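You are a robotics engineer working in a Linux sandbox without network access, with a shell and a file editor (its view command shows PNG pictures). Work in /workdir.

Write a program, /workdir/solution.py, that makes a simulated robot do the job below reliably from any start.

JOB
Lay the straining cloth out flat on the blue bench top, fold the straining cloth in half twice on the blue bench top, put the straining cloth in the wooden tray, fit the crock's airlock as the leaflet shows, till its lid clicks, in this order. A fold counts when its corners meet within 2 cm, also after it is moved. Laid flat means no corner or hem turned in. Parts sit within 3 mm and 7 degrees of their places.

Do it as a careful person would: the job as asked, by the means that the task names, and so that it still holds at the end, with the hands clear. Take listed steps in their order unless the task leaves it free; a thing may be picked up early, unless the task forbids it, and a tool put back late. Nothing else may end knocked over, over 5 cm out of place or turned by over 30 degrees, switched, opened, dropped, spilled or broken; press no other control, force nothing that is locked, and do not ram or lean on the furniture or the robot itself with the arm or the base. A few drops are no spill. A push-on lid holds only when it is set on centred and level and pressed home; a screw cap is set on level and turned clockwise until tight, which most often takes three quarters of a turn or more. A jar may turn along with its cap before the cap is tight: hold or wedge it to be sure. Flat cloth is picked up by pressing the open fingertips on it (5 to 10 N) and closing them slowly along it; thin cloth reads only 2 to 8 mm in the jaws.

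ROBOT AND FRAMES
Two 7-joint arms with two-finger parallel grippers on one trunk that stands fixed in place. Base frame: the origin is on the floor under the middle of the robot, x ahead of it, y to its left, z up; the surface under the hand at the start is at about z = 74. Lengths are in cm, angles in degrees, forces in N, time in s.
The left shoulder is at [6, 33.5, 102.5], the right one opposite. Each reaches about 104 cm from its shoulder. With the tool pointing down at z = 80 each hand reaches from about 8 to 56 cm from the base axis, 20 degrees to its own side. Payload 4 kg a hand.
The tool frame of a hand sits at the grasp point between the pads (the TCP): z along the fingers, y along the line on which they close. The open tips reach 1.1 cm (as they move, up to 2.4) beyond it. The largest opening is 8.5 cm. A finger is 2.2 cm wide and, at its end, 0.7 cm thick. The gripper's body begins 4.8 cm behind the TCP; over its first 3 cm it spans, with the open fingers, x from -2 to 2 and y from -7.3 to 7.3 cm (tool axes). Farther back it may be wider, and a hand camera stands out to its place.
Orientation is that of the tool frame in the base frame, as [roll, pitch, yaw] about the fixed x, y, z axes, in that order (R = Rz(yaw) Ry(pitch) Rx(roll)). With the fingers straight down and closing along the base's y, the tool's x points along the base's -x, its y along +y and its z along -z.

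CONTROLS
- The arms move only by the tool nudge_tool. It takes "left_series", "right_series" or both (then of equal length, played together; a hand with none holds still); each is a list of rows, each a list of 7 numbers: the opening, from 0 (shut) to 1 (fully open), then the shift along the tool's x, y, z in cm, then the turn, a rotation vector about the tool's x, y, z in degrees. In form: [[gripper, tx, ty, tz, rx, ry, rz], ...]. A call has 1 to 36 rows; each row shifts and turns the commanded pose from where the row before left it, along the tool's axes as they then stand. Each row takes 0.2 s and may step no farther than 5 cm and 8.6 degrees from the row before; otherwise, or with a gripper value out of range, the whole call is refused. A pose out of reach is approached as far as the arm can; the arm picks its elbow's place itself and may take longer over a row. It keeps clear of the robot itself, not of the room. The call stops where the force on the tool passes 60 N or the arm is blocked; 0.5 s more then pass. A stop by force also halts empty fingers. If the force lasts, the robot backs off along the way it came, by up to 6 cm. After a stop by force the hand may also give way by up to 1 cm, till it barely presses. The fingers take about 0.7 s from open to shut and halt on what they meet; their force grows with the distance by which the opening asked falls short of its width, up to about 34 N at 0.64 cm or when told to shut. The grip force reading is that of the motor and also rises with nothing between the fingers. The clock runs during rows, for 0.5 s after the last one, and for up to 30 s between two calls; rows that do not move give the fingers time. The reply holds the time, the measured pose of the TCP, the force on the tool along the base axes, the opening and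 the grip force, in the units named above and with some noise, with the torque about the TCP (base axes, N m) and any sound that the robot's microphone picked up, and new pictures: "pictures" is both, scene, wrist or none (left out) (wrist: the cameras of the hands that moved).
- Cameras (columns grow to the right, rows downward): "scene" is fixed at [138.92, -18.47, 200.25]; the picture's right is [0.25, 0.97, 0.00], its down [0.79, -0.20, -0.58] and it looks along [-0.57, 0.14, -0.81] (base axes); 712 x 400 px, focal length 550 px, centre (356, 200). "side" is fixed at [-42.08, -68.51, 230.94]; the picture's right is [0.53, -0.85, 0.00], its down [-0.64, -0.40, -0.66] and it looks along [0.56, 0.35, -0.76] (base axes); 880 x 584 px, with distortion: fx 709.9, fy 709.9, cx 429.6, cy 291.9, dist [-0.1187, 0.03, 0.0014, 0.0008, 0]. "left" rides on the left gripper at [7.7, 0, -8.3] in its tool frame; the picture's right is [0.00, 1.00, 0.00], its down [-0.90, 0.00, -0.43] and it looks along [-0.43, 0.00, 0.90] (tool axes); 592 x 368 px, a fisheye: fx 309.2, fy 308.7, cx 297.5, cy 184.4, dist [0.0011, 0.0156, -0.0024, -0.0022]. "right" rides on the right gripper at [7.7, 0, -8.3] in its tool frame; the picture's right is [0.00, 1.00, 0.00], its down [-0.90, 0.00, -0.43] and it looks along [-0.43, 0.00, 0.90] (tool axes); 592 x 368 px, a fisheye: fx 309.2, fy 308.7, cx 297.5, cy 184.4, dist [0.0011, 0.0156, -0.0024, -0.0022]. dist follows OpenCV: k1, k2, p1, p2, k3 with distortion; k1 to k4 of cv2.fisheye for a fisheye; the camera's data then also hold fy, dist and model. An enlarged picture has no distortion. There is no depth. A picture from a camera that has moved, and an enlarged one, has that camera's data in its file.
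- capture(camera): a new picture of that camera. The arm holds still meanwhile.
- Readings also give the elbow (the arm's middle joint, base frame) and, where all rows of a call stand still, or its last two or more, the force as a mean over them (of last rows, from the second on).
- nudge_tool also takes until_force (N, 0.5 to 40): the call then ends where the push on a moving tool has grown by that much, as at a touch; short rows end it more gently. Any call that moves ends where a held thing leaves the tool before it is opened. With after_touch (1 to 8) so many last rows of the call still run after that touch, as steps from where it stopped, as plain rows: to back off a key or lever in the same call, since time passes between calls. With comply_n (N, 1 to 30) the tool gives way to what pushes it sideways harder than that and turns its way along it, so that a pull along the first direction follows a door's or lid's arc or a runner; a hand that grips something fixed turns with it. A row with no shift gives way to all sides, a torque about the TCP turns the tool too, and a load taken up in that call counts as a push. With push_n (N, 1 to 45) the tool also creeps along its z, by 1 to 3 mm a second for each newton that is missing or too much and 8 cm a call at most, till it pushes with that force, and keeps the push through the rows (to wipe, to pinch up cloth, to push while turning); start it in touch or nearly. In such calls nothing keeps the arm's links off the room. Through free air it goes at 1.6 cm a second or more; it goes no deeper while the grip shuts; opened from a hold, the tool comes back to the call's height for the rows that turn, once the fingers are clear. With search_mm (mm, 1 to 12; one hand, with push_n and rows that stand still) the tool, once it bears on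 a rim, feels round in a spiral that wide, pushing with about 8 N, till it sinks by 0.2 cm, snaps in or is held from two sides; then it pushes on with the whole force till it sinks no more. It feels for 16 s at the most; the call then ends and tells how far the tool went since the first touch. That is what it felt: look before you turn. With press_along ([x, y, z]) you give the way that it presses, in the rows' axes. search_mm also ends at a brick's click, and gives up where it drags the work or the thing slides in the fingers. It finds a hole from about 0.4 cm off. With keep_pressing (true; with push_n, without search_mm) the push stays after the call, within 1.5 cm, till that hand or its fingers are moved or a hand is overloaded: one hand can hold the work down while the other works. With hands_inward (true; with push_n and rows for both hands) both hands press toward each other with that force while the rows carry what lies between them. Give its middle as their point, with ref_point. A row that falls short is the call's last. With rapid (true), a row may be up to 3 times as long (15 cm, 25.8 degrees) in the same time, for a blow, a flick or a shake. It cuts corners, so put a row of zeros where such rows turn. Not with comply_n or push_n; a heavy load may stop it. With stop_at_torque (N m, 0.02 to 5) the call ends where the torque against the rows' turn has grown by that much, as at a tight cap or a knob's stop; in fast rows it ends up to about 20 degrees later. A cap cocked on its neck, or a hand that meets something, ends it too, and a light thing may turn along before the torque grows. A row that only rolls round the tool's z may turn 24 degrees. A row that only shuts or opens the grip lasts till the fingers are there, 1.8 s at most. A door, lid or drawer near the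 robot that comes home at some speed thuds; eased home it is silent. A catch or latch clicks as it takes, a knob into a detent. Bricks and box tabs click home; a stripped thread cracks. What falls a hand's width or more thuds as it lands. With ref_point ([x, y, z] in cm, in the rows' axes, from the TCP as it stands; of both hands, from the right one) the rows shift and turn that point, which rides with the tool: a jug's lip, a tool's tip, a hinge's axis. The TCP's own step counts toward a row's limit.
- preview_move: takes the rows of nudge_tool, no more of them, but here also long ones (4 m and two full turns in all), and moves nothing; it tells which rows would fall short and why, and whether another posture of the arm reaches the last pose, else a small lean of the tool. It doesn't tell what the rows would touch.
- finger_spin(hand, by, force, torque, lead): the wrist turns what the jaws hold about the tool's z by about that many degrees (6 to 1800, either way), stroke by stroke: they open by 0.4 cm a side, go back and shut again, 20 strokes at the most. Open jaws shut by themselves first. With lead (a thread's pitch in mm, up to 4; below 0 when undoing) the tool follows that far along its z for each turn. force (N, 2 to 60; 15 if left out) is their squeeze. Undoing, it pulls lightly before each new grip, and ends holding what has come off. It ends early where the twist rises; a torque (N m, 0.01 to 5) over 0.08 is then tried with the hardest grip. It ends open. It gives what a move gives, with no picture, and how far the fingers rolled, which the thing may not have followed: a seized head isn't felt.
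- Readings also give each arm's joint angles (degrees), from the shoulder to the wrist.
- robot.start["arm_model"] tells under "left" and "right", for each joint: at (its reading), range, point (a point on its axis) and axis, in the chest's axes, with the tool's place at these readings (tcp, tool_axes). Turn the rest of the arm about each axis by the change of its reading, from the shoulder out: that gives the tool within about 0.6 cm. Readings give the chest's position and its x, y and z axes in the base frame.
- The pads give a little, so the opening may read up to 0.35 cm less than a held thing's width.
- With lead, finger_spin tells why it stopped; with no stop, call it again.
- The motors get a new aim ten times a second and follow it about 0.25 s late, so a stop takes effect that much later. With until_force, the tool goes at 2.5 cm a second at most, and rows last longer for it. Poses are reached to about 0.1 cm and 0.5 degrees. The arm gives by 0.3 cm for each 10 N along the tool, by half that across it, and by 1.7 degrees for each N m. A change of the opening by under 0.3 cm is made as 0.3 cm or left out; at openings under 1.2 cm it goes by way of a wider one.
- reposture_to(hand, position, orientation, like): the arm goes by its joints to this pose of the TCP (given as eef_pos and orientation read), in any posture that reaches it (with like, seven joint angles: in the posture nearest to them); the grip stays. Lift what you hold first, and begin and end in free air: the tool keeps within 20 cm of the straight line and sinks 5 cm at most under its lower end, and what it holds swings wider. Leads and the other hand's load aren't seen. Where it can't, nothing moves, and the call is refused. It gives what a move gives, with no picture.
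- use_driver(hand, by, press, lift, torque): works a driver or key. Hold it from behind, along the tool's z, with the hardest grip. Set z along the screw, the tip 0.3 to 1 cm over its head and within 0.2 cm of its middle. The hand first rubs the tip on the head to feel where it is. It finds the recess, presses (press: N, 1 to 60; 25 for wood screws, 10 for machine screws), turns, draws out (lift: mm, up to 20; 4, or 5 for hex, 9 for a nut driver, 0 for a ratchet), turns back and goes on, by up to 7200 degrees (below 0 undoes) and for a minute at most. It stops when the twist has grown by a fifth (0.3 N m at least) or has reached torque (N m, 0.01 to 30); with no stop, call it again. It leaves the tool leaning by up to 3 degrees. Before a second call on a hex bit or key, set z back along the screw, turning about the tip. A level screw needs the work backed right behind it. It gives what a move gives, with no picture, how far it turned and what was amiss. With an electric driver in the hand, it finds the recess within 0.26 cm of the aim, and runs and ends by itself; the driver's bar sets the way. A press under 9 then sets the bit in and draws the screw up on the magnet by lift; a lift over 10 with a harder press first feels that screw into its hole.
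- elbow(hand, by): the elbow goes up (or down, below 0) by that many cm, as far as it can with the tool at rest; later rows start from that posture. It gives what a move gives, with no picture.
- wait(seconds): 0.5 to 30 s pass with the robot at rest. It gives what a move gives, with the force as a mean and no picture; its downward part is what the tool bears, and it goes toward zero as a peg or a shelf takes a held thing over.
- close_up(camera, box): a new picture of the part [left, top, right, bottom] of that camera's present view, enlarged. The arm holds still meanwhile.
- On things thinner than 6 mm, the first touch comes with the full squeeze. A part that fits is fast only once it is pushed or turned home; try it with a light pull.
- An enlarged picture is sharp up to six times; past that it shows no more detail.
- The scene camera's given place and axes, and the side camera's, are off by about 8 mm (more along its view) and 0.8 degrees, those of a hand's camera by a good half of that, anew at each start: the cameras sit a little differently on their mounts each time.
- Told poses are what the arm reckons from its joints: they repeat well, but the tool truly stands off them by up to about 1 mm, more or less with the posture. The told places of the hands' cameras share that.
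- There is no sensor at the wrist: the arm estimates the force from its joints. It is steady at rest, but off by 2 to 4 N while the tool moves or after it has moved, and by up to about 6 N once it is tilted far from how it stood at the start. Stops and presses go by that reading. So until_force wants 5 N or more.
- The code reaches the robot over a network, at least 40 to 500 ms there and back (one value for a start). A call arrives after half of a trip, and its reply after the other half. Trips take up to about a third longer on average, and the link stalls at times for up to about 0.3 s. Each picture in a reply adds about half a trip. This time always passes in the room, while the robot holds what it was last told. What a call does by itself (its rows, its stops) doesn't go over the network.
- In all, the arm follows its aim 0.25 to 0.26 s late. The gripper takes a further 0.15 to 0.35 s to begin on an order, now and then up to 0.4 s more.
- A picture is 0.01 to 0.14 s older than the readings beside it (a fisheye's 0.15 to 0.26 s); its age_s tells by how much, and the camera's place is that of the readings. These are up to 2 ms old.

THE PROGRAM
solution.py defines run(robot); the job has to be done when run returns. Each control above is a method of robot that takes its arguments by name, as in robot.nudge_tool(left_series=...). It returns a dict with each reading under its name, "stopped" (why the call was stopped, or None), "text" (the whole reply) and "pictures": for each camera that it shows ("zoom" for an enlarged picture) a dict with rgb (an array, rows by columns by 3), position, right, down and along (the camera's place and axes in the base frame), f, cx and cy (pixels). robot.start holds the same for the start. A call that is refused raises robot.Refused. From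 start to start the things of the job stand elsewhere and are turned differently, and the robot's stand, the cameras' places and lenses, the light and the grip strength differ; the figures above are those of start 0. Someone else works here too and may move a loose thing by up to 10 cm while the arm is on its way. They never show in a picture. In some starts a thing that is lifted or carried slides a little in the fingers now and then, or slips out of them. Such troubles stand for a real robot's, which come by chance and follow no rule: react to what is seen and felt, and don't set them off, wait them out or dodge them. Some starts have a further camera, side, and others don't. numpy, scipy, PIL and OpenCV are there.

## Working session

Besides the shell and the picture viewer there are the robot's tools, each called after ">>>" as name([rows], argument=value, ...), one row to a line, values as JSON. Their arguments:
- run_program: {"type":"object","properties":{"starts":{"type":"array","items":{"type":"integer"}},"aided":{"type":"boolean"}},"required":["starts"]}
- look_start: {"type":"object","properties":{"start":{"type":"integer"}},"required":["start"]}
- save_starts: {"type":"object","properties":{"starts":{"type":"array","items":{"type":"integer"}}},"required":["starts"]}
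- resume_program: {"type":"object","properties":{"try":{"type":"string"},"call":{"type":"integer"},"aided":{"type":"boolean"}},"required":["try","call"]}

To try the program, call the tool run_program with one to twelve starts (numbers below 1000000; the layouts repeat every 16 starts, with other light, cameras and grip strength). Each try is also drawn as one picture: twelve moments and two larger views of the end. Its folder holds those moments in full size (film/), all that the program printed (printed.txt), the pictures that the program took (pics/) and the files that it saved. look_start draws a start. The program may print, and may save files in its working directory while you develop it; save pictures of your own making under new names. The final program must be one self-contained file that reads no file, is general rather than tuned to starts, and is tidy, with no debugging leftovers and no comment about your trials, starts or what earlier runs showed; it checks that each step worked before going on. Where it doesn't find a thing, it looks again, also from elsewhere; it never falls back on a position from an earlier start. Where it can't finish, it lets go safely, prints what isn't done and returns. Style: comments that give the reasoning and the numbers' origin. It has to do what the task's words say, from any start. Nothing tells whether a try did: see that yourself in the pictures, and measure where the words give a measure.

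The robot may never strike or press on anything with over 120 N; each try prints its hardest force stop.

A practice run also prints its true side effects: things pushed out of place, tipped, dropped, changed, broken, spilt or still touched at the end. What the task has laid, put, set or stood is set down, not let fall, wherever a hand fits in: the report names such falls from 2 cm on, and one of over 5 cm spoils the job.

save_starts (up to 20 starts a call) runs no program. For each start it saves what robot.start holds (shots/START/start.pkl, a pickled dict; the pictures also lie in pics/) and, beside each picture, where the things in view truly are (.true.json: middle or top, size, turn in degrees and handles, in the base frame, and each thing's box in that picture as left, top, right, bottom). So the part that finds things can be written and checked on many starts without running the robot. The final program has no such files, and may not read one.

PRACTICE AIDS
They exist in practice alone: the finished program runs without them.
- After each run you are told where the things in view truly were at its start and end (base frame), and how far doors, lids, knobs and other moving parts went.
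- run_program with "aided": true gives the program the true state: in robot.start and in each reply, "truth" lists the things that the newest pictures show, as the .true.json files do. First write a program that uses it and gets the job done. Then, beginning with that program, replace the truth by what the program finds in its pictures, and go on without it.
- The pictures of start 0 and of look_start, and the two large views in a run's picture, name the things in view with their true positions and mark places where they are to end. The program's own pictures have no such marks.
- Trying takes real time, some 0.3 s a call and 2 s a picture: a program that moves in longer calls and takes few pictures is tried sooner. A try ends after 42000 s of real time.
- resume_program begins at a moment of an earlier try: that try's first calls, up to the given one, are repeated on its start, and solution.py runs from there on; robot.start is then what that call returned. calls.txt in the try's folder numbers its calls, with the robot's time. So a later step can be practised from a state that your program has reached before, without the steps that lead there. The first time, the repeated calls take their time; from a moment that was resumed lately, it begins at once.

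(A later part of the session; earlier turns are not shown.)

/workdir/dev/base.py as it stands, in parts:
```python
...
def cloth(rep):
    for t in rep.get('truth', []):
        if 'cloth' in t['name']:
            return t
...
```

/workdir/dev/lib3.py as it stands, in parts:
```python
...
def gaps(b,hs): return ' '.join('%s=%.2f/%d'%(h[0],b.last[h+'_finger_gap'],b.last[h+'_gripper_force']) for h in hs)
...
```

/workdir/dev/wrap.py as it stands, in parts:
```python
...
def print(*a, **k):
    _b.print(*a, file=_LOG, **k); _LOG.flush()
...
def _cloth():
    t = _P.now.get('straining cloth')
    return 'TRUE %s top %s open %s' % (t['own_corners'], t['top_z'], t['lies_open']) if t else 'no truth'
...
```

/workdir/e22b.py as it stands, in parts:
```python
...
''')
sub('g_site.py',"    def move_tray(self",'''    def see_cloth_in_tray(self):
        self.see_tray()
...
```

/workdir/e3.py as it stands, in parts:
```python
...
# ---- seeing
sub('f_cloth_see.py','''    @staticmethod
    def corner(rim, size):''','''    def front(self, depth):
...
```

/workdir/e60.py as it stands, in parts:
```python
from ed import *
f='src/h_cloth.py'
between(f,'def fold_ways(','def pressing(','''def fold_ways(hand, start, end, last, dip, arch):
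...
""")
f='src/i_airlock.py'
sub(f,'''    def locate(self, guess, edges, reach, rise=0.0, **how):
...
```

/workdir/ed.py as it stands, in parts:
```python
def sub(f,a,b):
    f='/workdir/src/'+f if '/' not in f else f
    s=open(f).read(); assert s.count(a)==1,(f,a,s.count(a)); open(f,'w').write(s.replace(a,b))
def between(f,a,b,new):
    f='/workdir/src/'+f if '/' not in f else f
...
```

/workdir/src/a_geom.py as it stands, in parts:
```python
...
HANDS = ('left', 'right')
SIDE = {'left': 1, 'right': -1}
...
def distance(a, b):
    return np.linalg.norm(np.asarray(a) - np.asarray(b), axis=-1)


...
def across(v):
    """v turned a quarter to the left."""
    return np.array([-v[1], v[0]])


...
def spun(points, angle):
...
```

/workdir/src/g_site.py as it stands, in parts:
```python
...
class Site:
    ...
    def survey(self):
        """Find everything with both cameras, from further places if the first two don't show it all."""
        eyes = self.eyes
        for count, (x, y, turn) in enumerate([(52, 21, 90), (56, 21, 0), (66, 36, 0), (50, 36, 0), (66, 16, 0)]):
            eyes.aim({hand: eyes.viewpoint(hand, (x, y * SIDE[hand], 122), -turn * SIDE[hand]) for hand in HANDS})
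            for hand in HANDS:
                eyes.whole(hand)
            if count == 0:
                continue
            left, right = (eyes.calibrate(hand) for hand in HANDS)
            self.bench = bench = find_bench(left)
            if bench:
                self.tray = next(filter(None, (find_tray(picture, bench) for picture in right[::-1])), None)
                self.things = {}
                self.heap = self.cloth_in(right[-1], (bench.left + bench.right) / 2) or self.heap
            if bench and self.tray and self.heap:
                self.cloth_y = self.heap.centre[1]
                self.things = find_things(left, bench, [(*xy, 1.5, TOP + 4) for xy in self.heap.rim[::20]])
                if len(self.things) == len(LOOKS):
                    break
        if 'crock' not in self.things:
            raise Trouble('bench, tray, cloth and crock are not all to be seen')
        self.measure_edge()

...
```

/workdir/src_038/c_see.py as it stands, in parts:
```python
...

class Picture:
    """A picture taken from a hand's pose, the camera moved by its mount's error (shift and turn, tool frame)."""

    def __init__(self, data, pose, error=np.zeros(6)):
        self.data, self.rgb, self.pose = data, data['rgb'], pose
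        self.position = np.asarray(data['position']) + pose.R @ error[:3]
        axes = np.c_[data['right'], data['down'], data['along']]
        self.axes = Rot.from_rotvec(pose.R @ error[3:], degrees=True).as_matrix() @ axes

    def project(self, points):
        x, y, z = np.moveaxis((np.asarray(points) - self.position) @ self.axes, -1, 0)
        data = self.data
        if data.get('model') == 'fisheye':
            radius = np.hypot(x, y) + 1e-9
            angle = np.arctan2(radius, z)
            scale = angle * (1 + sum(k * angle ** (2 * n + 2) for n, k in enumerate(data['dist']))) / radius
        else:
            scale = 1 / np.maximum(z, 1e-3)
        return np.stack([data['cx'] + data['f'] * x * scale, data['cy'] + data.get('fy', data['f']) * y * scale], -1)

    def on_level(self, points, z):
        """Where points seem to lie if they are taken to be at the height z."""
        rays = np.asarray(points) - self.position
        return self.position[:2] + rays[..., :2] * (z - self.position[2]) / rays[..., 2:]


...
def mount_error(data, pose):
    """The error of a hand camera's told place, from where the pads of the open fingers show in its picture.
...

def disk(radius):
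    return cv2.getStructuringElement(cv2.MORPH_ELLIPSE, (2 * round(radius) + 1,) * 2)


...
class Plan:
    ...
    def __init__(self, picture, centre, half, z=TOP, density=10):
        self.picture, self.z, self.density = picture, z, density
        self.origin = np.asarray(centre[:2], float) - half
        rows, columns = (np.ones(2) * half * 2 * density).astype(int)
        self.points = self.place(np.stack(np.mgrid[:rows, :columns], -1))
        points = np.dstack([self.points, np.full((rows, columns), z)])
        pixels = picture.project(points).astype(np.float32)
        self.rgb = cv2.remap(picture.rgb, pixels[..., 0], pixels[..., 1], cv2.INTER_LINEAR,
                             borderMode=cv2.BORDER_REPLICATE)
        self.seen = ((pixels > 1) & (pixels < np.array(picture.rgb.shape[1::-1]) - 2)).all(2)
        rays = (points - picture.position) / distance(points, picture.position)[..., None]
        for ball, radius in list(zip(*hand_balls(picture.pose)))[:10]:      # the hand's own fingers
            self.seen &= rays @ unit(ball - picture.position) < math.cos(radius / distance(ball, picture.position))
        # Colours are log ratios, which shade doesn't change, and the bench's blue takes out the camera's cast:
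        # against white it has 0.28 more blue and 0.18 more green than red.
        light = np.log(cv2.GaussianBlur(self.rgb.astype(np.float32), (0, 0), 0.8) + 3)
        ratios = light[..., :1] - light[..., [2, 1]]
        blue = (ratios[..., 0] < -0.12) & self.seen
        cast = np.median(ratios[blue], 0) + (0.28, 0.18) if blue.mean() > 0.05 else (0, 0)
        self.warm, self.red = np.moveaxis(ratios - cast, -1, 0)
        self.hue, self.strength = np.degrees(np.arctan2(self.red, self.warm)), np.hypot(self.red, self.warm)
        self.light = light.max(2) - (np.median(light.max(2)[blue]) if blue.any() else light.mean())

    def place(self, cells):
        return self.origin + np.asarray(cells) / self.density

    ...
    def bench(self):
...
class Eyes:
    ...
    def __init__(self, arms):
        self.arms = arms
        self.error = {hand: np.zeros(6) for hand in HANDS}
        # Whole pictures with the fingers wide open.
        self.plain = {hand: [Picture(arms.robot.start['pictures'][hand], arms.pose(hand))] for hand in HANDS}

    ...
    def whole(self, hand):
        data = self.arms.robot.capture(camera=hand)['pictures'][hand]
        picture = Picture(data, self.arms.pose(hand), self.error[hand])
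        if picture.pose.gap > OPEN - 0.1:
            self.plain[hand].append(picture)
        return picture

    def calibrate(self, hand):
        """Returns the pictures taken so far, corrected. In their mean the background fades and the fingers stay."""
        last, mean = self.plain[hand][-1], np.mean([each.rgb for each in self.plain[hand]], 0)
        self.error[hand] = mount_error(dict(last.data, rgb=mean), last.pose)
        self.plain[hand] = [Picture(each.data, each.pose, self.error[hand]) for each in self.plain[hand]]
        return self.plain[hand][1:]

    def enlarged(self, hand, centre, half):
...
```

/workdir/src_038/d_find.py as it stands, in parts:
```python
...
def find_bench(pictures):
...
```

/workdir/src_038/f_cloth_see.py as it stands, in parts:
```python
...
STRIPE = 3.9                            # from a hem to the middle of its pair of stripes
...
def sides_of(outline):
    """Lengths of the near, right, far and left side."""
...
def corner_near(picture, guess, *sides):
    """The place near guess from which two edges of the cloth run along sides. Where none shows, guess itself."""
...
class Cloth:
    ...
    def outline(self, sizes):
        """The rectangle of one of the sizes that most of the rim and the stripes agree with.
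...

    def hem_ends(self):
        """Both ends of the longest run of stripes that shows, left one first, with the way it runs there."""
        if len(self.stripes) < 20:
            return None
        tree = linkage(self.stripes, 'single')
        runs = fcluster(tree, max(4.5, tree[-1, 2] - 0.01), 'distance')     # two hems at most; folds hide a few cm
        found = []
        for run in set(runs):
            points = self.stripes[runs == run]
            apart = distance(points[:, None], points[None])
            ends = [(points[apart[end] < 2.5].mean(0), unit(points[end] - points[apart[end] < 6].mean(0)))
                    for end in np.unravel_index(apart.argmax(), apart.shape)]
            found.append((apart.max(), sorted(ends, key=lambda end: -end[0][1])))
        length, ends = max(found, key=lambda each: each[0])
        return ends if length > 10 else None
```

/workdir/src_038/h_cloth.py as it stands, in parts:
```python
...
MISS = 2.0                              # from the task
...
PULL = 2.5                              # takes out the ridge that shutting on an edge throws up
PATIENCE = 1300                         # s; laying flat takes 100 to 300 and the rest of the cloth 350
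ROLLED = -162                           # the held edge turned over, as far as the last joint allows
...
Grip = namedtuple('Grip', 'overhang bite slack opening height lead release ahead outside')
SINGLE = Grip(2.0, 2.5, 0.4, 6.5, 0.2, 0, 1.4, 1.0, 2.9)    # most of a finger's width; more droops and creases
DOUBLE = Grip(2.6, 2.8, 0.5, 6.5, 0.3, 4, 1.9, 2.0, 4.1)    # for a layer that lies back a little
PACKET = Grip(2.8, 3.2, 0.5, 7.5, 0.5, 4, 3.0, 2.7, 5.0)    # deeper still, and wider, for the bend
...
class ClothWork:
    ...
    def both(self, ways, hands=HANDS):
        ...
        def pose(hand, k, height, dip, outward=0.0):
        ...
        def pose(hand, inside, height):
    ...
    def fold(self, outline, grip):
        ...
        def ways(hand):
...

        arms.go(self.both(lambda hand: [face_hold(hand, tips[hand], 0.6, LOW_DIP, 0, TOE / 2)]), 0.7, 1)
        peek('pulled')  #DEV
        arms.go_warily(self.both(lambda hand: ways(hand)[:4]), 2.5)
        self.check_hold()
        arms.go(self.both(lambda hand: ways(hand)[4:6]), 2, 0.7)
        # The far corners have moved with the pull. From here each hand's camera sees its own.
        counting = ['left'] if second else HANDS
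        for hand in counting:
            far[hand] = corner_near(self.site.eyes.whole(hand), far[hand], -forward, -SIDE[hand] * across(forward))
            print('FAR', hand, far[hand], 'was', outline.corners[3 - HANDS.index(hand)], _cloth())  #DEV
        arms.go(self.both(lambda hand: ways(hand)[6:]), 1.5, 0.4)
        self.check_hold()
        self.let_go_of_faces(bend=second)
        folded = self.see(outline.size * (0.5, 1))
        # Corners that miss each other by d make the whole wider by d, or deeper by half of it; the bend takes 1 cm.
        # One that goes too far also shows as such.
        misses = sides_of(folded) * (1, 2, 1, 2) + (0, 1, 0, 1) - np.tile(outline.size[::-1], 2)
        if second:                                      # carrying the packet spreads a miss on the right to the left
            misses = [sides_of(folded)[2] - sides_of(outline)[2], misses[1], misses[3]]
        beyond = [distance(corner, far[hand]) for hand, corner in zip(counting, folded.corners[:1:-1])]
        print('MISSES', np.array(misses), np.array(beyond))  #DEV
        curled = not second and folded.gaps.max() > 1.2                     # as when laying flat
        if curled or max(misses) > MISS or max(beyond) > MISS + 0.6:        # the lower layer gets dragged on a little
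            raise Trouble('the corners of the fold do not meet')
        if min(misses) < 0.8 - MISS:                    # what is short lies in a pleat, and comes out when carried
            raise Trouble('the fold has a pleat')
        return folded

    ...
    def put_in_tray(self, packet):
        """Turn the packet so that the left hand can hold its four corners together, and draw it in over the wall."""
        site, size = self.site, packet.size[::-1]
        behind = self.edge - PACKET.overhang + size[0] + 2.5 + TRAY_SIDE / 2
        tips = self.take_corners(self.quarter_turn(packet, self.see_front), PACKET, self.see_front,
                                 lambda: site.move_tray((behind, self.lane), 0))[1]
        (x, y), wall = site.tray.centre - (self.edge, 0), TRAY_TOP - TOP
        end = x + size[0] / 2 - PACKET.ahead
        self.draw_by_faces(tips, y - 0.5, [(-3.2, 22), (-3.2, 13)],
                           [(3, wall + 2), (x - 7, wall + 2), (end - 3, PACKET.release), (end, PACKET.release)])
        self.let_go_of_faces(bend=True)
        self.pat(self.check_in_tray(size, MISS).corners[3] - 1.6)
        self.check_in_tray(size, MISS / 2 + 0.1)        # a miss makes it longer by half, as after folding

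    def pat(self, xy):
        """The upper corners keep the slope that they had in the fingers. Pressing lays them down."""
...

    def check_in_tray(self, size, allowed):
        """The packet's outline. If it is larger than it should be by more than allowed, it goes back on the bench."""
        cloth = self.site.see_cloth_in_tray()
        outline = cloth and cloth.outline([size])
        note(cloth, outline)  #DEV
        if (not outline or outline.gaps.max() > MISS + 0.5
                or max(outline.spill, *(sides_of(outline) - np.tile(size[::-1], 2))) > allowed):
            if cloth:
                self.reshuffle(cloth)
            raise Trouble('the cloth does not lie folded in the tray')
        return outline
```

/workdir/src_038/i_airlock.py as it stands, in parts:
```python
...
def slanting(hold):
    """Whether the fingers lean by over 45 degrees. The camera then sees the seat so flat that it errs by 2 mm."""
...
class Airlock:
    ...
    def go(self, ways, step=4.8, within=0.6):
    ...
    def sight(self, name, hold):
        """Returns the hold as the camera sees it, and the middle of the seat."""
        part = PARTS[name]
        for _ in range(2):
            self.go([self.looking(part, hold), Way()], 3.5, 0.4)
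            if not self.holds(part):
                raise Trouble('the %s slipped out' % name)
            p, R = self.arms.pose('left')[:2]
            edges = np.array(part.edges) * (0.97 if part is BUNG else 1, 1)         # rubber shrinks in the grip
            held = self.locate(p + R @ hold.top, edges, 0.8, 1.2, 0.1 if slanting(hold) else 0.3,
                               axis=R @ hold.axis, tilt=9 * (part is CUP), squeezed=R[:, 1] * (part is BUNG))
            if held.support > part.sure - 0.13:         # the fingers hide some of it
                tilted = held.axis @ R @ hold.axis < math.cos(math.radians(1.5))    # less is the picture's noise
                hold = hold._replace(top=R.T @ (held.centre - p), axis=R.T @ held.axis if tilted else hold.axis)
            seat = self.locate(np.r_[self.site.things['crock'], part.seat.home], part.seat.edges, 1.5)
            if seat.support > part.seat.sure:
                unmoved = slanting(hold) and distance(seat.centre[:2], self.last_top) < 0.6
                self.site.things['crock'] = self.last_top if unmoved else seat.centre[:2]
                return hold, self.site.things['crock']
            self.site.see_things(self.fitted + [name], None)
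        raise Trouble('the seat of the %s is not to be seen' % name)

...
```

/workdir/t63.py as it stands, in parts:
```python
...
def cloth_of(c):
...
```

View /workdir/v/a.png

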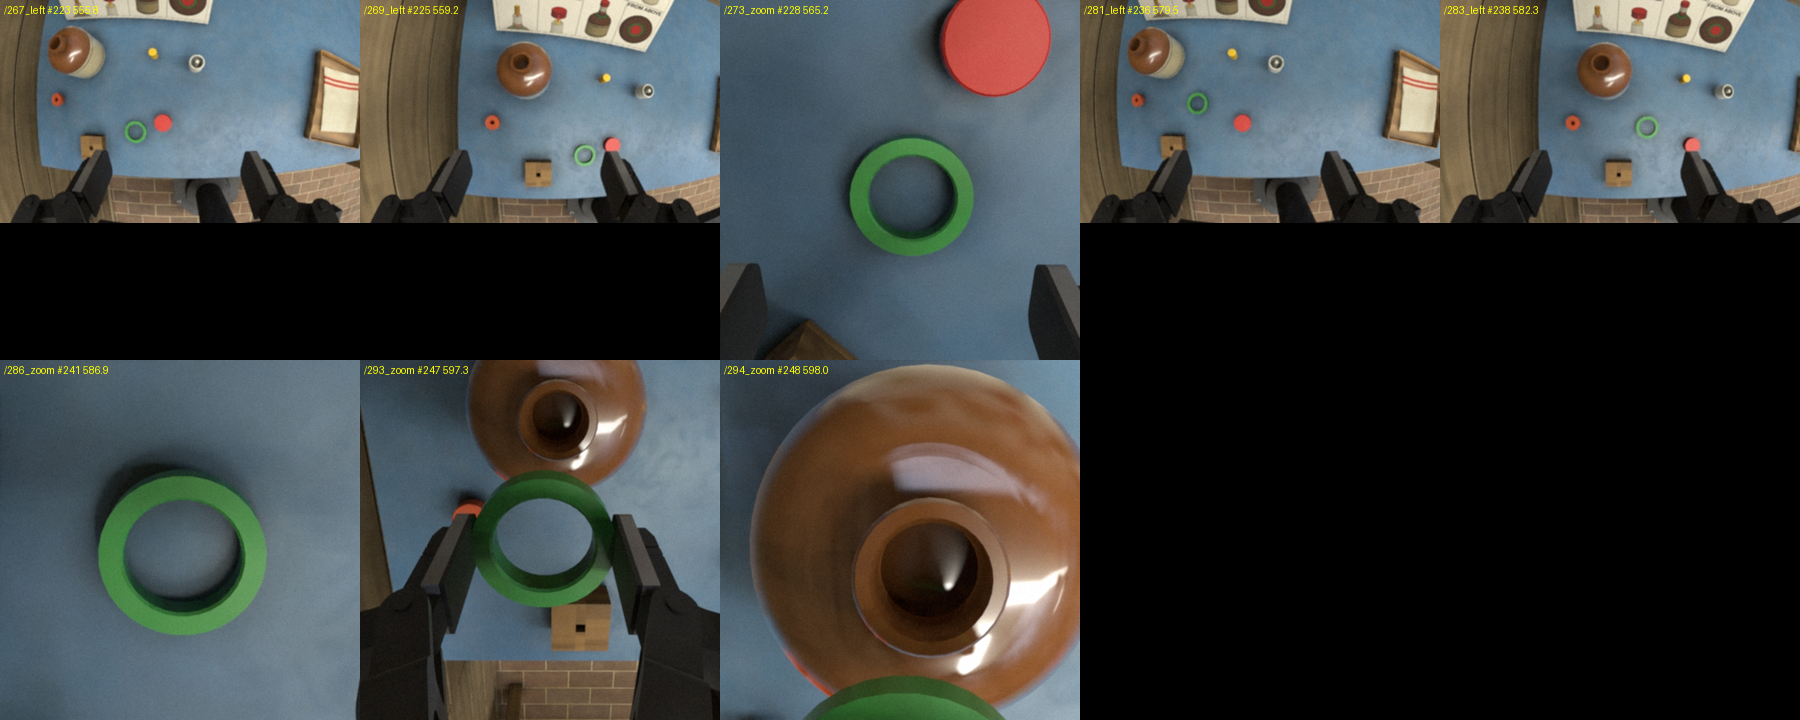

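```bash
cd /workdir; cat > e61.py <<'E'
from ed import *
f='c_see.py'
sub(f,'''    """A picture taken from a hand's pose, the camera moved by its mount's error (shift and turn, tool frame)."""

    def __init__(self, data, pose, error=np.zeros(6)):
        self.data, self.rgb, self.pose = data, data['rgb'], pose
''','''    """A picture taken from a hand's pose, the camera moved by its mount's error (shift and turn, tool frame)."""

    def __init__(self, data, pose, error=np.zeros(6), cast=np.zeros(2)):
        self.data, self.rgb, self.pose, self.cast = data, data['rgb'], pose, cast
''')
sub(f,'''def disk(radius):''','''def light_and_colour(rgb):
    """Colours are log ratios, which shade doesn't change: red against blue, and red against green."""
    light = np.log(cv2.GaussianBlur(rgb.astype(np.float32), (0, 0), 0.8) + 3)
    return light.max(2), light[..., :1] - light[..., [2, 1]]


def colour_cast(rgb):
    """A camera's cast, roughly. Over the bench, the bluest quarter of what isn't dark is always its top."""
    light, ratios = light_and_colour(rgb)
    ratios = ratios[light > np.median(light) - 0.7]
    return np.median(ratios[ratios[:, 0] <= np.percentile(ratios[:, 0], 25)], 0) - 1.15 * BLUE


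def disk(radius):''')
between(f,'''        # Colours are log ratios, which shade doesn't change, and''','''    def place(self''','''        # Where enough of the top shows, it gives the cast under the light of this very place.
        light, ratios = light_and_colour(self.rgb)
        blue = (ratios[..., 0] < picture.cast[0] - 0.12) & self.seen
        cast = np.median(ratios[blue], 0) - BLUE if blue.mean() > 0.05 else picture.cast
        self.warm, self.red = np.moveaxis(ratios - cast, -1, 0)
        self.hue, self.strength = np.degrees(np.arctan2(self.red, self.warm)), np.hypot(self.red, self.warm)
        self.light = light - (np.median(light[blue]) if blue.any() else light.mean())

''')
sub(f,'''cameras

class Picture:''','''cameras

BLUE = np.array([-0.28, -0.18])         # the top's colour against white; where no glare lies on it, 1.15 times that


class Picture:''')
sub(f,'''        self.error = {hand: np.zeros(6) for hand in HANDS}
''','''        self.errors = {hand: () for hand in HANDS}      # of mount and colour, once they are known
''')
sub(f,"picture = Picture(data, self.arms.pose(hand), self.error[hand])","picture = Picture(data, self.arms.pose(hand), *self.errors[hand])")
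sub(f,'''        self.error[hand] = mount_error(dict(last.data, rgb=mean), last.pose)
        self.plain[hand] = [Picture(each.data, each.pose, self.error[hand]) for each in self.plain[hand]]
''','''        self.errors[hand] = (mount_error(dict(last.data, rgb=mean), last.pose),
                             colour_cast(np.hstack([each.rgb for each in self.plain[hand]])))
        self.plain[hand] = [Picture(each.data, each.pose, *self.errors[hand]) for each in self.plain[hand]]
''')
sub(f,"pose, self.error[hand])\n\n","pose, *self.errors[hand])\n\n")
sub('g_site.py','find_bench(left)','find_bench(left + right)')

f='f_cloth_see.py'
sub(f,'''    def hem_ends(self):''','''    def splay(self, outline):
        """How far apart the four corners of the packet lie, which meet on its far left.

        Those that reach farthest each way show in the rim; the uppermost lies at a known distance from its stripes.
        """
        rim, stripes = (spun(outline.corners[3] - points, -outline.angle) for points in (self.rim, self.stripes))
        if len(stripes) < 20:
            return math.inf
        if stripes[:, 0].std() < stripes[:, 1].std():   # the first axis is to run along the stripes
            rim, stripes = rim[:, ::-1], stripes[:, ::-1]
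        corners = rim[(rim @ [(2, 1), (1, 2)]).argmin(0)]
        end = corners[0, 0]
        own = stripes[abs(stripes[:, 0] - end - 2.2) < 1.4]                 # lower layers' stripes may show at the end
        if len(own) < 10:
            return math.inf
        corners = np.r_[corners, [(end, np.polyval(np.polyfit(*own.T, 1), end) - STRIPE)]]
        return distance(corners[:, None], corners).max()

    def hem_ends(self):''')

f='h_cloth.py'
sub(f,"DOUBLE = Grip(2.6, 2.8, 0.5, 6.5, 0.3, 4, 1.9, 2.0, 4.1)    # for a layer that lies back a little","DOUBLE = Grip(2.6, 2.8, 0.5, 6.5, 0.3, 4, 1.9, 2.1, 4.1)    # for a layer that lies back a little")
sub(f,"PATIENCE = 1300                         # s; laying flat takes 100 to 300 and the rest of the cloth 350","PATIENCE = 1600                         # s; three goes, as laying flat takes 100 to 400 and the rest of the cloth 350")
between(f,'''        for hand in counting:
''','''        arms.go(self.both(lambda hand: ways(hand)[6:])''','''        for hand in counting:
            seen = corner_near(self.site.eyes.whole(hand), far[hand], -forward, -SIDE[hand] * across(forward))
            print('FAR', hand, seen, 'was', outline.corners[3 - HANDS.index(hand)], _cloth())  #DEV
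            far[hand] = (seen + far[hand]) / 2 if second else seen          # from so low, two layers blur the corner
''')
between(f,'''        misses = sides_of(folded) * (1, 2, 1, 2)''','''        beyond = [''','''        _, right, far_side, left = sides_of(folded)
        depth, width = outline.size[0], sides_of(outline)[2] if second else outline.size[1]
        misses = [far_side - width, 2 * right + 1 - depth, 2 * left + 1 - depth]
''')
sub(f,'''        self.pat(self.check_in_tray(size, MISS).corners[3] - 1.6)
        self.check_in_tray(size, MISS / 2 + 0.1)        # a miss makes it longer by half, as after folding
''','''        self.pat(self.check_in_tray(size, MISS, math.inf).corners[3] - 1.6)
        # A miss makes it longer by half, as after folding. Of the miss allowed, the layers' height takes 0.3 cm.
        self.check_in_tray(size, MISS / 2 + 0.1, MISS - 0.3)
''')
sub(f,'''    def check_in_tray(self, size, allowed):
        """The packet's outline. If it is larger than it should be by more than allowed, it goes back on the bench."""
''','''    def check_in_tray(self, size, larger, splay):
        """The packet's outline. If it is larger or splayed by more than given, it goes back on the bench."""
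''')
sub(f,'''        if (not outline or outline.gaps.max() > MISS + 0.5
                or max(outline.spill, *(sides_of(outline) - np.tile(size[::-1], 2))) > allowed):
''','''        print('SPLAY', outline and cloth.splay(outline))  #DEV
        if (not outline or outline.gaps.max() > MISS + 0.5 or cloth.splay(outline) > splay
                or max(outline.spill, *(sides_of(outline) - np.tile(size[::-1], 2))) > larger):
''')
sub('i_airlock.py','''            if seat.support > part.seat.sure:
''','''            if seat.support > part.seat.sure - 0.13 * slanting(hold):       # and then the part hides some of that
''')
E
python3 e61.py; grep -n "\.error\b\|\.error\[" src/*.py dev/wrap.py mock2.py mkres.py | cut -c1-160; ./mk.sh dev; sed -n '/def fold(self/,/return folded/p' src/h_cloth.py
cat > t67.py <<'E'
from t63 import *
for c in C:
    cl=cloth_of(c); o=cl.outline([(19.5,17.2),(17.2,19.5)]); print(c['run'],'true %.2f splay %.2f'%(c['sp'],cl.splay(o)))
E
./r.sh t67.py
```

```text
2282 solution.py
    def fold(self, outline, grip):
        """Fold the near side onto the far one. Returns the new outline."""
        arms, second = self.arms, grip is DOUBLE
        outline, tips = self.take_corners(outline, grip, self.see)
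        tips = self.both(lambda hand: tips[hand] - (PULL, 0))
        far, forward = dict(zip(HANDS, outline.corners[:1:-1] - (PULL, 0))), heading(outline.angle)

        def ways(hand):
            corner, ahead, outside, last = far[hand], grip.ahead, grip.outside * SIDE[hand], grip.release
            if second and hand == 'right':              # the corners meet on the left; here a bend lands on a bend
                corner, ahead, outside = far['left'], ahead + 1.5, grip.outside + distance(*tips.values())
                last = BEND + 1
            return fold_ways(hand, tips[hand], corner - ahead * forward - outside * across(forward), last, self.dip,
                             LOW_ARCH if second else HIGH_ARCH)

        arms.go(self.both(lambda hand: [face_hold(hand, tips[hand], 0.6, LOW_DIP, 0, TOE / 2)]), 0.7, 1)
        peek('pulled')  #DEV
        arms.go_warily(self.both(lambda hand: ways(hand)[:4]), 2.5)
        self.check_hold()
        arms.go(self.both(lambda hand: ways(hand)[4:6]), 2, 0.7)
        # The far corners have moved with the pull. From here each hand's camera sees its own.
        counting = ['left'] if second else HANDS
        for hand in counting:
            seen = corner_near(self.site.eyes.whole(hand), far[hand], -forward, -SIDE[hand] * across(forward))
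            print('FAR', hand, seen, 'was', outline.corners[3 - HANDS.index(hand)], _cloth())  #DEV
            far[hand] = (seen + far[hand]) / 2 if second else seen          # from so low, two layers blur the corner
        arms.go(self.both(lambda hand: ways(hand)[6:]), 1.5, 0.4)
        self.check_hold()
        self.let_go_of_faces(bend=second)
        folded = self.see(outline.size * (0.5, 1))
        # Corners that miss each other by d make the whole wider by d, or deeper by half of it; the bend takes 1 cm.
        # One that goes too far also shows as such.
        _, right, far_side, left = sides_of(folded)
        depth, width = outline.size[0], sides_of(outline)[2] if second else outline.size[1]
        misses = [far_side - width, 2 * right + 1 - depth, 2 * left + 1 - depth]
        beyond = [distance(corner, far[hand]) for hand, corner in zip(counting, folded.corners[:1:-1])]
        print('MISSES', np.array(misses), np.array(beyond))  #DEV
        curled = not second and folded.gaps.max() > 1.2                     # as when laying flat
        if curled or max(misses) > MISS or max(beyond) > MISS + 0.6:        # the lower layer gets dragged on a little
            raise Trouble('the corners of the fold do not meet')
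        if min(misses) < 0.8 - MISS:                    # what is short lies in a pleat, and comes out when carried
            raise Trouble('the fold has a pleat')
        return folded
032_start212 true 2.45 splay 1.89
038_start400 true 2.33 splay 2.02
032_start210 true 1.67 splay 2.10
037_start308 true 1.60 splay 1.14
032_start215 true 1.60 splay 1.25
032_start221 true 1.45 splay 0.07
032_start218 true 1.35 splay 1.15
038_start401 true 1.30 splay 0.99
032_start222 true 1.25 splay 0.36
032_start223 true 1.25 splay 0.30
037_start327 true 1.22 splay 0.85
038_start409 true 1.16 splay 0.53
037_start306 true 1.16 splay 0.39
032_start208 true 1.14 splay 0.62
037_start314 true 1.14 splay 0.45
037_start304 true 1.12 splay 1.08
038_start408 true 1.10 splay 0.83
038_start407 true 1.08 splay 0.58
037_start315 true 1.00 splay 0.22
032_start217 true 1.00 splay 0.27
038_start404 true 0.99 splay 0.10
038_start403 true 0.94 splay 0.42
038_start411 true 0.91 splay 0.49
032_start209 true 0.90 splay 1.10
038_start405 true 0.90 splay 0.21
037_start316 true 0.88 splay 0.16
032_start214 true 0.86 splay 0.28
032_start216 true 0.80 splay 0.14
038_start402 true 0.79 splay 0.17
038_start406 true 0.71 splay 0.28
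037_start322 true 0.64 splay 0.42
037_start307 true 0.52 splay 0.14
037_start317 true 0.49 splay 0.59
```

```bash
cd /workdir && ls && cat ld.py && cat t60.py && cat mk.sh r.sh && md5sum solution*.py | tail -5
```

```text
__pycache__
chk.py
cm.py
dev
dv.py
e1.py
e2.py
e22.py
e22b.py
e3.py
e31.py
e32.py
e33.py
e4.py
e40.py
e41.py
e42.py
e50.py
e60.py
e61.py
ed.py
ikfit.py
kin.py
ld.py
lg.sh
log.txt
mk.sh
mkres.py
mock.py
mock2.py
mont.py
names.py
pics
r.sh
r4.sh
rr.sh
runs
shots
show.py
sl.py
solution.py
solution_022.py
solution_029.py
solution_038.py
src
src_015
src_016
src_017
src_018
src_020
src_021
src_022
src_029
src_031
src_032
src_037
src_038
st.py
start0
sum7.py
t1.py
t10.py
t11.py
t12.py
t13.py
t14.py
t15.py
t16.py
t17.py
t18.py
t19.py
t2.py
t20.py
t21.py
t22.py
t23.py
t24.py
t25.py
t26.py
t27.py
t28.py
t29.py
t3.py
t30.py
t31.py
t32.py
t33.py
t34.py
t35.py
t36.py
t37.py
t38.py
t39.py
t4.py
t40.py
t41.py
t42.py
t43.py
t44.py
t45.py
t46.py
t47.py
t48.py
t49.py
t5.py
t50.py
t51.py
t52.py
t53.py
t54.py
t55.py
t56.py
t57.py
t58.py
t6.py
t60.py
t61.py
t62.py
t63.py
t64.py
t65.py
t66.py
t67.py
t7.py
t8.py
t9.py
tr.py
v
# load pictures of a run of the final build
import json,glob,numpy as np,cv2,importlib.util,sys,types
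from PIL import Image
def load_src(d='src'):
    m=types.ModuleType('S'); src=''.join(l for f in sorted(glob.glob(d+'/*.py')) for l in open(f) if not l.rstrip().endswith('#DEV')); exec(src,m.__dict__); return m
def pic(S,path,gap=8.52):
    d=json.load(open(path+'.json')); d['rgb']=np.array(Image.open(path+'.png').convert('RGB'))
    A=np.c_[d['right'],d['down'],d['along']]
    t=np.radians(S.CAMERA_TILT); T=np.c_[[0,1,0],[-np.cos(t),0,-np.sin(t)],[-np.sin(t),0,np.cos(t)]]
    R=A@T.T; u,_,v=np.linalg.svd(R); R=u@v
    return d,S.Way(np.array(d['position'])-R@S.CAMERA,R,gap)
def survey_pics(S,folder,hand,n=None):
    fs=sorted(glob.glob(folder+'/pics/*_%s.png'%hand)); zoom=sorted(glob.glob(folder+'/pics/*_zoom.png'))[0]
    fs=[f[:-4] for f in fs if f<zoom][:n and n+1]
    P=[pic(S,f) for f in fs]; mean=np.mean([d['rgb'] for d,_ in P],0)
    e=S.mount_error(dict(P[-1][0],rgb=mean),P[-1][1])
    return [S.Picture(d,p,e) for d,p in P][1:]
from ld import *
S=load_src(); np.set_printoptions(precision=2,suppress=True)
rows=[]
for hand in ('left','right'):
    P=survey_pics(S,'runs/038_start410',hand); row=[]
    for p in P:
        plan=S.Plan(p,p.position,np.array([32,55]),density=4)
        light=np.log(cv2.GaussianBlur(plan.rgb.astype(np.float32),(0,0),0.8)+3); r=light[...,:1]-light[...,[2,1]]
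        x,y=np.moveaxis(plan.points,-1,0); on=(x>38)&(x<80)&(abs(y)<62)&plan.seen
        print(hand,p.position,S.border(plan,0,1),S.border(plan,1,-1),'blue share %.2f'%((r[...,0]<-0.12)&plan.seen).mean(),'ratio pct',np.percentile(r[...,0][on],[5,25,50,70]),np.percentile(r[...,1][on],[5,25,50,70]))
        im=plan.rgb.copy(); im[plan.bench()]=im[plan.bench()]*0.5+np.array([0,127,0]); row.append(im[::-1,::-1])
    rows.append(np.hstack(row)); print([S.find_bench(P[:k]) for k in range(2,6)])
Image.fromarray(np.vstack(rows)).resize((1760,410)).save('v/a.png')
#!/bin/bash
# mk.sh dev [extra.py] | final
cd /workdir
if [ "$1" = final ]; then cat src/*.py | grep -v '#DEV$' > solution.py; else cat src/*.py dev/wrap.py $2 > solution.py; fi
python3 -m py_compile solution.py && wc -l solution.py; awk 'length>120{print FILENAME": "FNR}' src/*.py
#!/bin/bash
cd /workdir; PYTHONPATH=/workdir:$PYTHONPATH python3 "$@"
4570055c526a87e36690894d68ceac00  solution.py
b86a888ffe07887388c90d37fb2f7d9d  solution_022.py
ab4733bbad31f7f5fa260f6f9182c84b  solution_029.py
3535302df9d7fae9e0616c2791e18d8c  solution_038.py
```

```bash
cd /workdir && diff -r src_038 src | head -300
```

```text
diff -r src_038/c_see.py src/c_see.py
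2a3,5
> BLUE = np.array([-0.28, -0.18])         # the top's colour against white; where no glare lies on it, 1.15 times that
> 
> 
6,7c9,10
<     def __init__(self, data, pose, error=np.zeros(6)):
<         self.data, self.rgb, self.pose = data, data['rgb'], pose
---
>     def __init__(self, data, pose, error=np.zeros(6), cast=np.zeros(2)):
>         self.data, self.rgb, self.pose, self.cast = data, data['rgb'], pose, cast
77a81,93
> def light_and_colour(rgb):
>     """Colours are log ratios, which shade doesn't change: red against blue, and red against green."""
>     light = np.log(cv2.GaussianBlur(rgb.astype(np.float32), (0, 0), 0.8) + 3)
>     return light.max(2), light[..., :1] - light[..., [2, 1]]
> 
> 
> def colour_cast(rgb):
>     """A camera's cast, roughly. Over the bench, the bluest quarter of what isn't dark is always its top."""
>     light, ratios = light_and_colour(rgb)
>     ratios = ratios[light > np.median(light) - 0.7]
>     return np.median(ratios[ratios[:, 0] <= np.percentile(ratios[:, 0], 25)], 0) - 1.15 * BLUE
> 
> 
103,108c119,122
<         # Colours are log ratios, which shade doesn't change, and the bench's blue takes out the camera's cast:
<         # against white it has 0.28 more blue and 0.18 more green than red.
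<         light = np.log(cv2.GaussianBlur(self.rgb.astype(np.float32), (0, 0), 0.8) + 3)
<         ratios = light[..., :1] - light[..., [2, 1]]
<         blue = (ratios[..., 0] < -0.12) & self.seen
<         cast = np.median(ratios[blue], 0) + (0.28, 0.18) if blue.mean() > 0.05 else (0, 0)
---
>         # Where enough of the top shows, it gives the cast under the light of this very place.
>         light, ratios = light_and_colour(self.rgb)
>         blue = (ratios[..., 0] < picture.cast[0] - 0.12) & self.seen
>         cast = np.median(ratios[blue], 0) - BLUE if blue.mean() > 0.05 else picture.cast
111c125
<         self.light = light.max(2) - (np.median(light.max(2)[blue]) if blue.any() else light.mean())
---
>         self.light = light - (np.median(light[blue]) if blue.any() else light.mean())
148c162
<         self.error = {hand: np.zeros(6) for hand in HANDS}
---
>         self.errors = {hand: () for hand in HANDS}      # of mount and colour, once they are known
175c189
<         picture = Picture(data, self.arms.pose(hand), self.error[hand])
---
>         picture = Picture(data, self.arms.pose(hand), *self.errors[hand])
183,184c197,199
<         self.error[hand] = mount_error(dict(last.data, rgb=mean), last.pose)
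<         self.plain[hand] = [Picture(each.data, each.pose, self.error[hand]) for each in self.plain[hand]]
---
>         self.errors[hand] = (mount_error(dict(last.data, rgb=mean), last.pose),
>                              colour_cast(np.hstack([each.rgb for each in self.plain[hand]])))
>         self.plain[hand] = [Picture(each.data, each.pose, *self.errors[hand]) for each in self.plain[hand]]
196c211
<         return Picture(reply['pictures']['zoom'], pose, self.error[hand])
---
>         return Picture(reply['pictures']['zoom'], pose, *self.errors[hand])
diff -r src_038/f_cloth_see.py src/f_cloth_see.py
128a129,146
>     def splay(self, outline):
>         """How far apart the four corners of the packet lie, which meet on its far left.
> 
>         Those that reach farthest each way show in the rim; the uppermost lies at a known distance from its stripes.
>         """
>         rim, stripes = (spun(outline.corners[3] - points, -outline.angle) for points in (self.rim, self.stripes))
>         if len(stripes) < 20:
>             return math.inf
>         if stripes[:, 0].std() < stripes[:, 1].std():   # the first axis is to run along the stripes
>             rim, stripes = rim[:, ::-1], stripes[:, ::-1]
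>         corners = rim[(rim @ [(2, 1), (1, 2)]).argmin(0)]
>         end = corners[0, 0]
>         own = stripes[abs(stripes[:, 0] - end - 2.2) < 1.4]                 # lower layers' stripes may show at the end
>         if len(own) < 10:
>             return math.inf
>         corners = np.r_[corners, [(end, np.polyval(np.polyfit(*own.T, 1), end) - STRIPE)]]
>         return distance(corners[:, None], corners).max()
> 
diff -r src_038/g_site.py src/g_site.py
22c22
<             self.bench = bench = find_bench(left)
---
>             self.bench = bench = find_bench(left + right)
diff -r src_038/h_cloth.py src/h_cloth.py
16c16
< PATIENCE = 1300                         # s; laying flat takes 100 to 300 and the rest of the cloth 350
---
> PATIENCE = 1600                         # s; three goes, as laying flat takes 100 to 400 and the rest of the cloth 350
34c34
< DOUBLE = Grip(2.6, 2.8, 0.5, 6.5, 0.3, 4, 1.9, 2.0, 4.1)    # for a layer that lies back a little
---
> DOUBLE = Grip(2.6, 2.8, 0.5, 6.5, 0.3, 4, 1.9, 2.1, 4.1)    # for a layer that lies back a little
551,552c551,553
<             far[hand] = corner_near(self.site.eyes.whole(hand), far[hand], -forward, -SIDE[hand] * across(forward))
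<             print('FAR', hand, far[hand], 'was', outline.corners[3 - HANDS.index(hand)], _cloth())  #DEV
---
>             seen = corner_near(self.site.eyes.whole(hand), far[hand], -forward, -SIDE[hand] * across(forward))
>             print('FAR', hand, seen, 'was', outline.corners[3 - HANDS.index(hand)], _cloth())  #DEV
>             far[hand] = (seen + far[hand]) / 2 if second else seen          # from so low, two layers blur the corner
559,561c560,562
<         misses = sides_of(folded) * (1, 2, 1, 2) + (0, 1, 0, 1) - np.tile(outline.size[::-1], 2)
<         if second:                                      # carrying the packet spreads a miss on the right to the left
<             misses = [sides_of(folded)[2] - sides_of(outline)[2], misses[1], misses[3]]
---
>         _, right, far_side, left = sides_of(folded)
>         depth, width = outline.size[0], sides_of(outline)[2] if second else outline.size[1]
>         misses = [far_side - width, 2 * right + 1 - depth, 2 * left + 1 - depth]
585,586c586,588
<         self.pat(self.check_in_tray(size, MISS).corners[3] - 1.6)
<         self.check_in_tray(size, MISS / 2 + 0.1)        # a miss makes it longer by half, as after folding
---
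>         self.pat(self.check_in_tray(size, MISS, math.inf).corners[3] - 1.6)
>         # A miss makes it longer by half, as after folding. Of the miss allowed, the layers' height takes 0.3 cm.
>         self.check_in_tray(size, MISS / 2 + 0.1, MISS - 0.3)
599,600c601,602
<     def check_in_tray(self, size, allowed):
<         """The packet's outline. If it is larger than it should be by more than allowed, it goes back on the bench."""
---
>     def check_in_tray(self, size, larger, splay):
>         """The packet's outline. If it is larger or splayed by more than given, it goes back on the bench."""
604,605c606,608
<         if (not outline or outline.gaps.max() > MISS + 0.5
<                 or max(outline.spill, *(sides_of(outline) - np.tile(size[::-1], 2))) > allowed):
---
>         print('SPLAY', outline and cloth.splay(outline))  #DEV
>         if (not outline or outline.gaps.max() > MISS + 0.5 or cloth.splay(outline) > splay
>                 or max(outline.spill, *(sides_of(outline) - np.tile(size[::-1], 2))) > larger):
diff -r src_038/i_airlock.py src/i_airlock.py
325c325
<             if seat.support > part.seat.sure:
---
>             if seat.support > part.seat.sure - 0.13 * slanting(hold):       # and then the part hides some of that
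```

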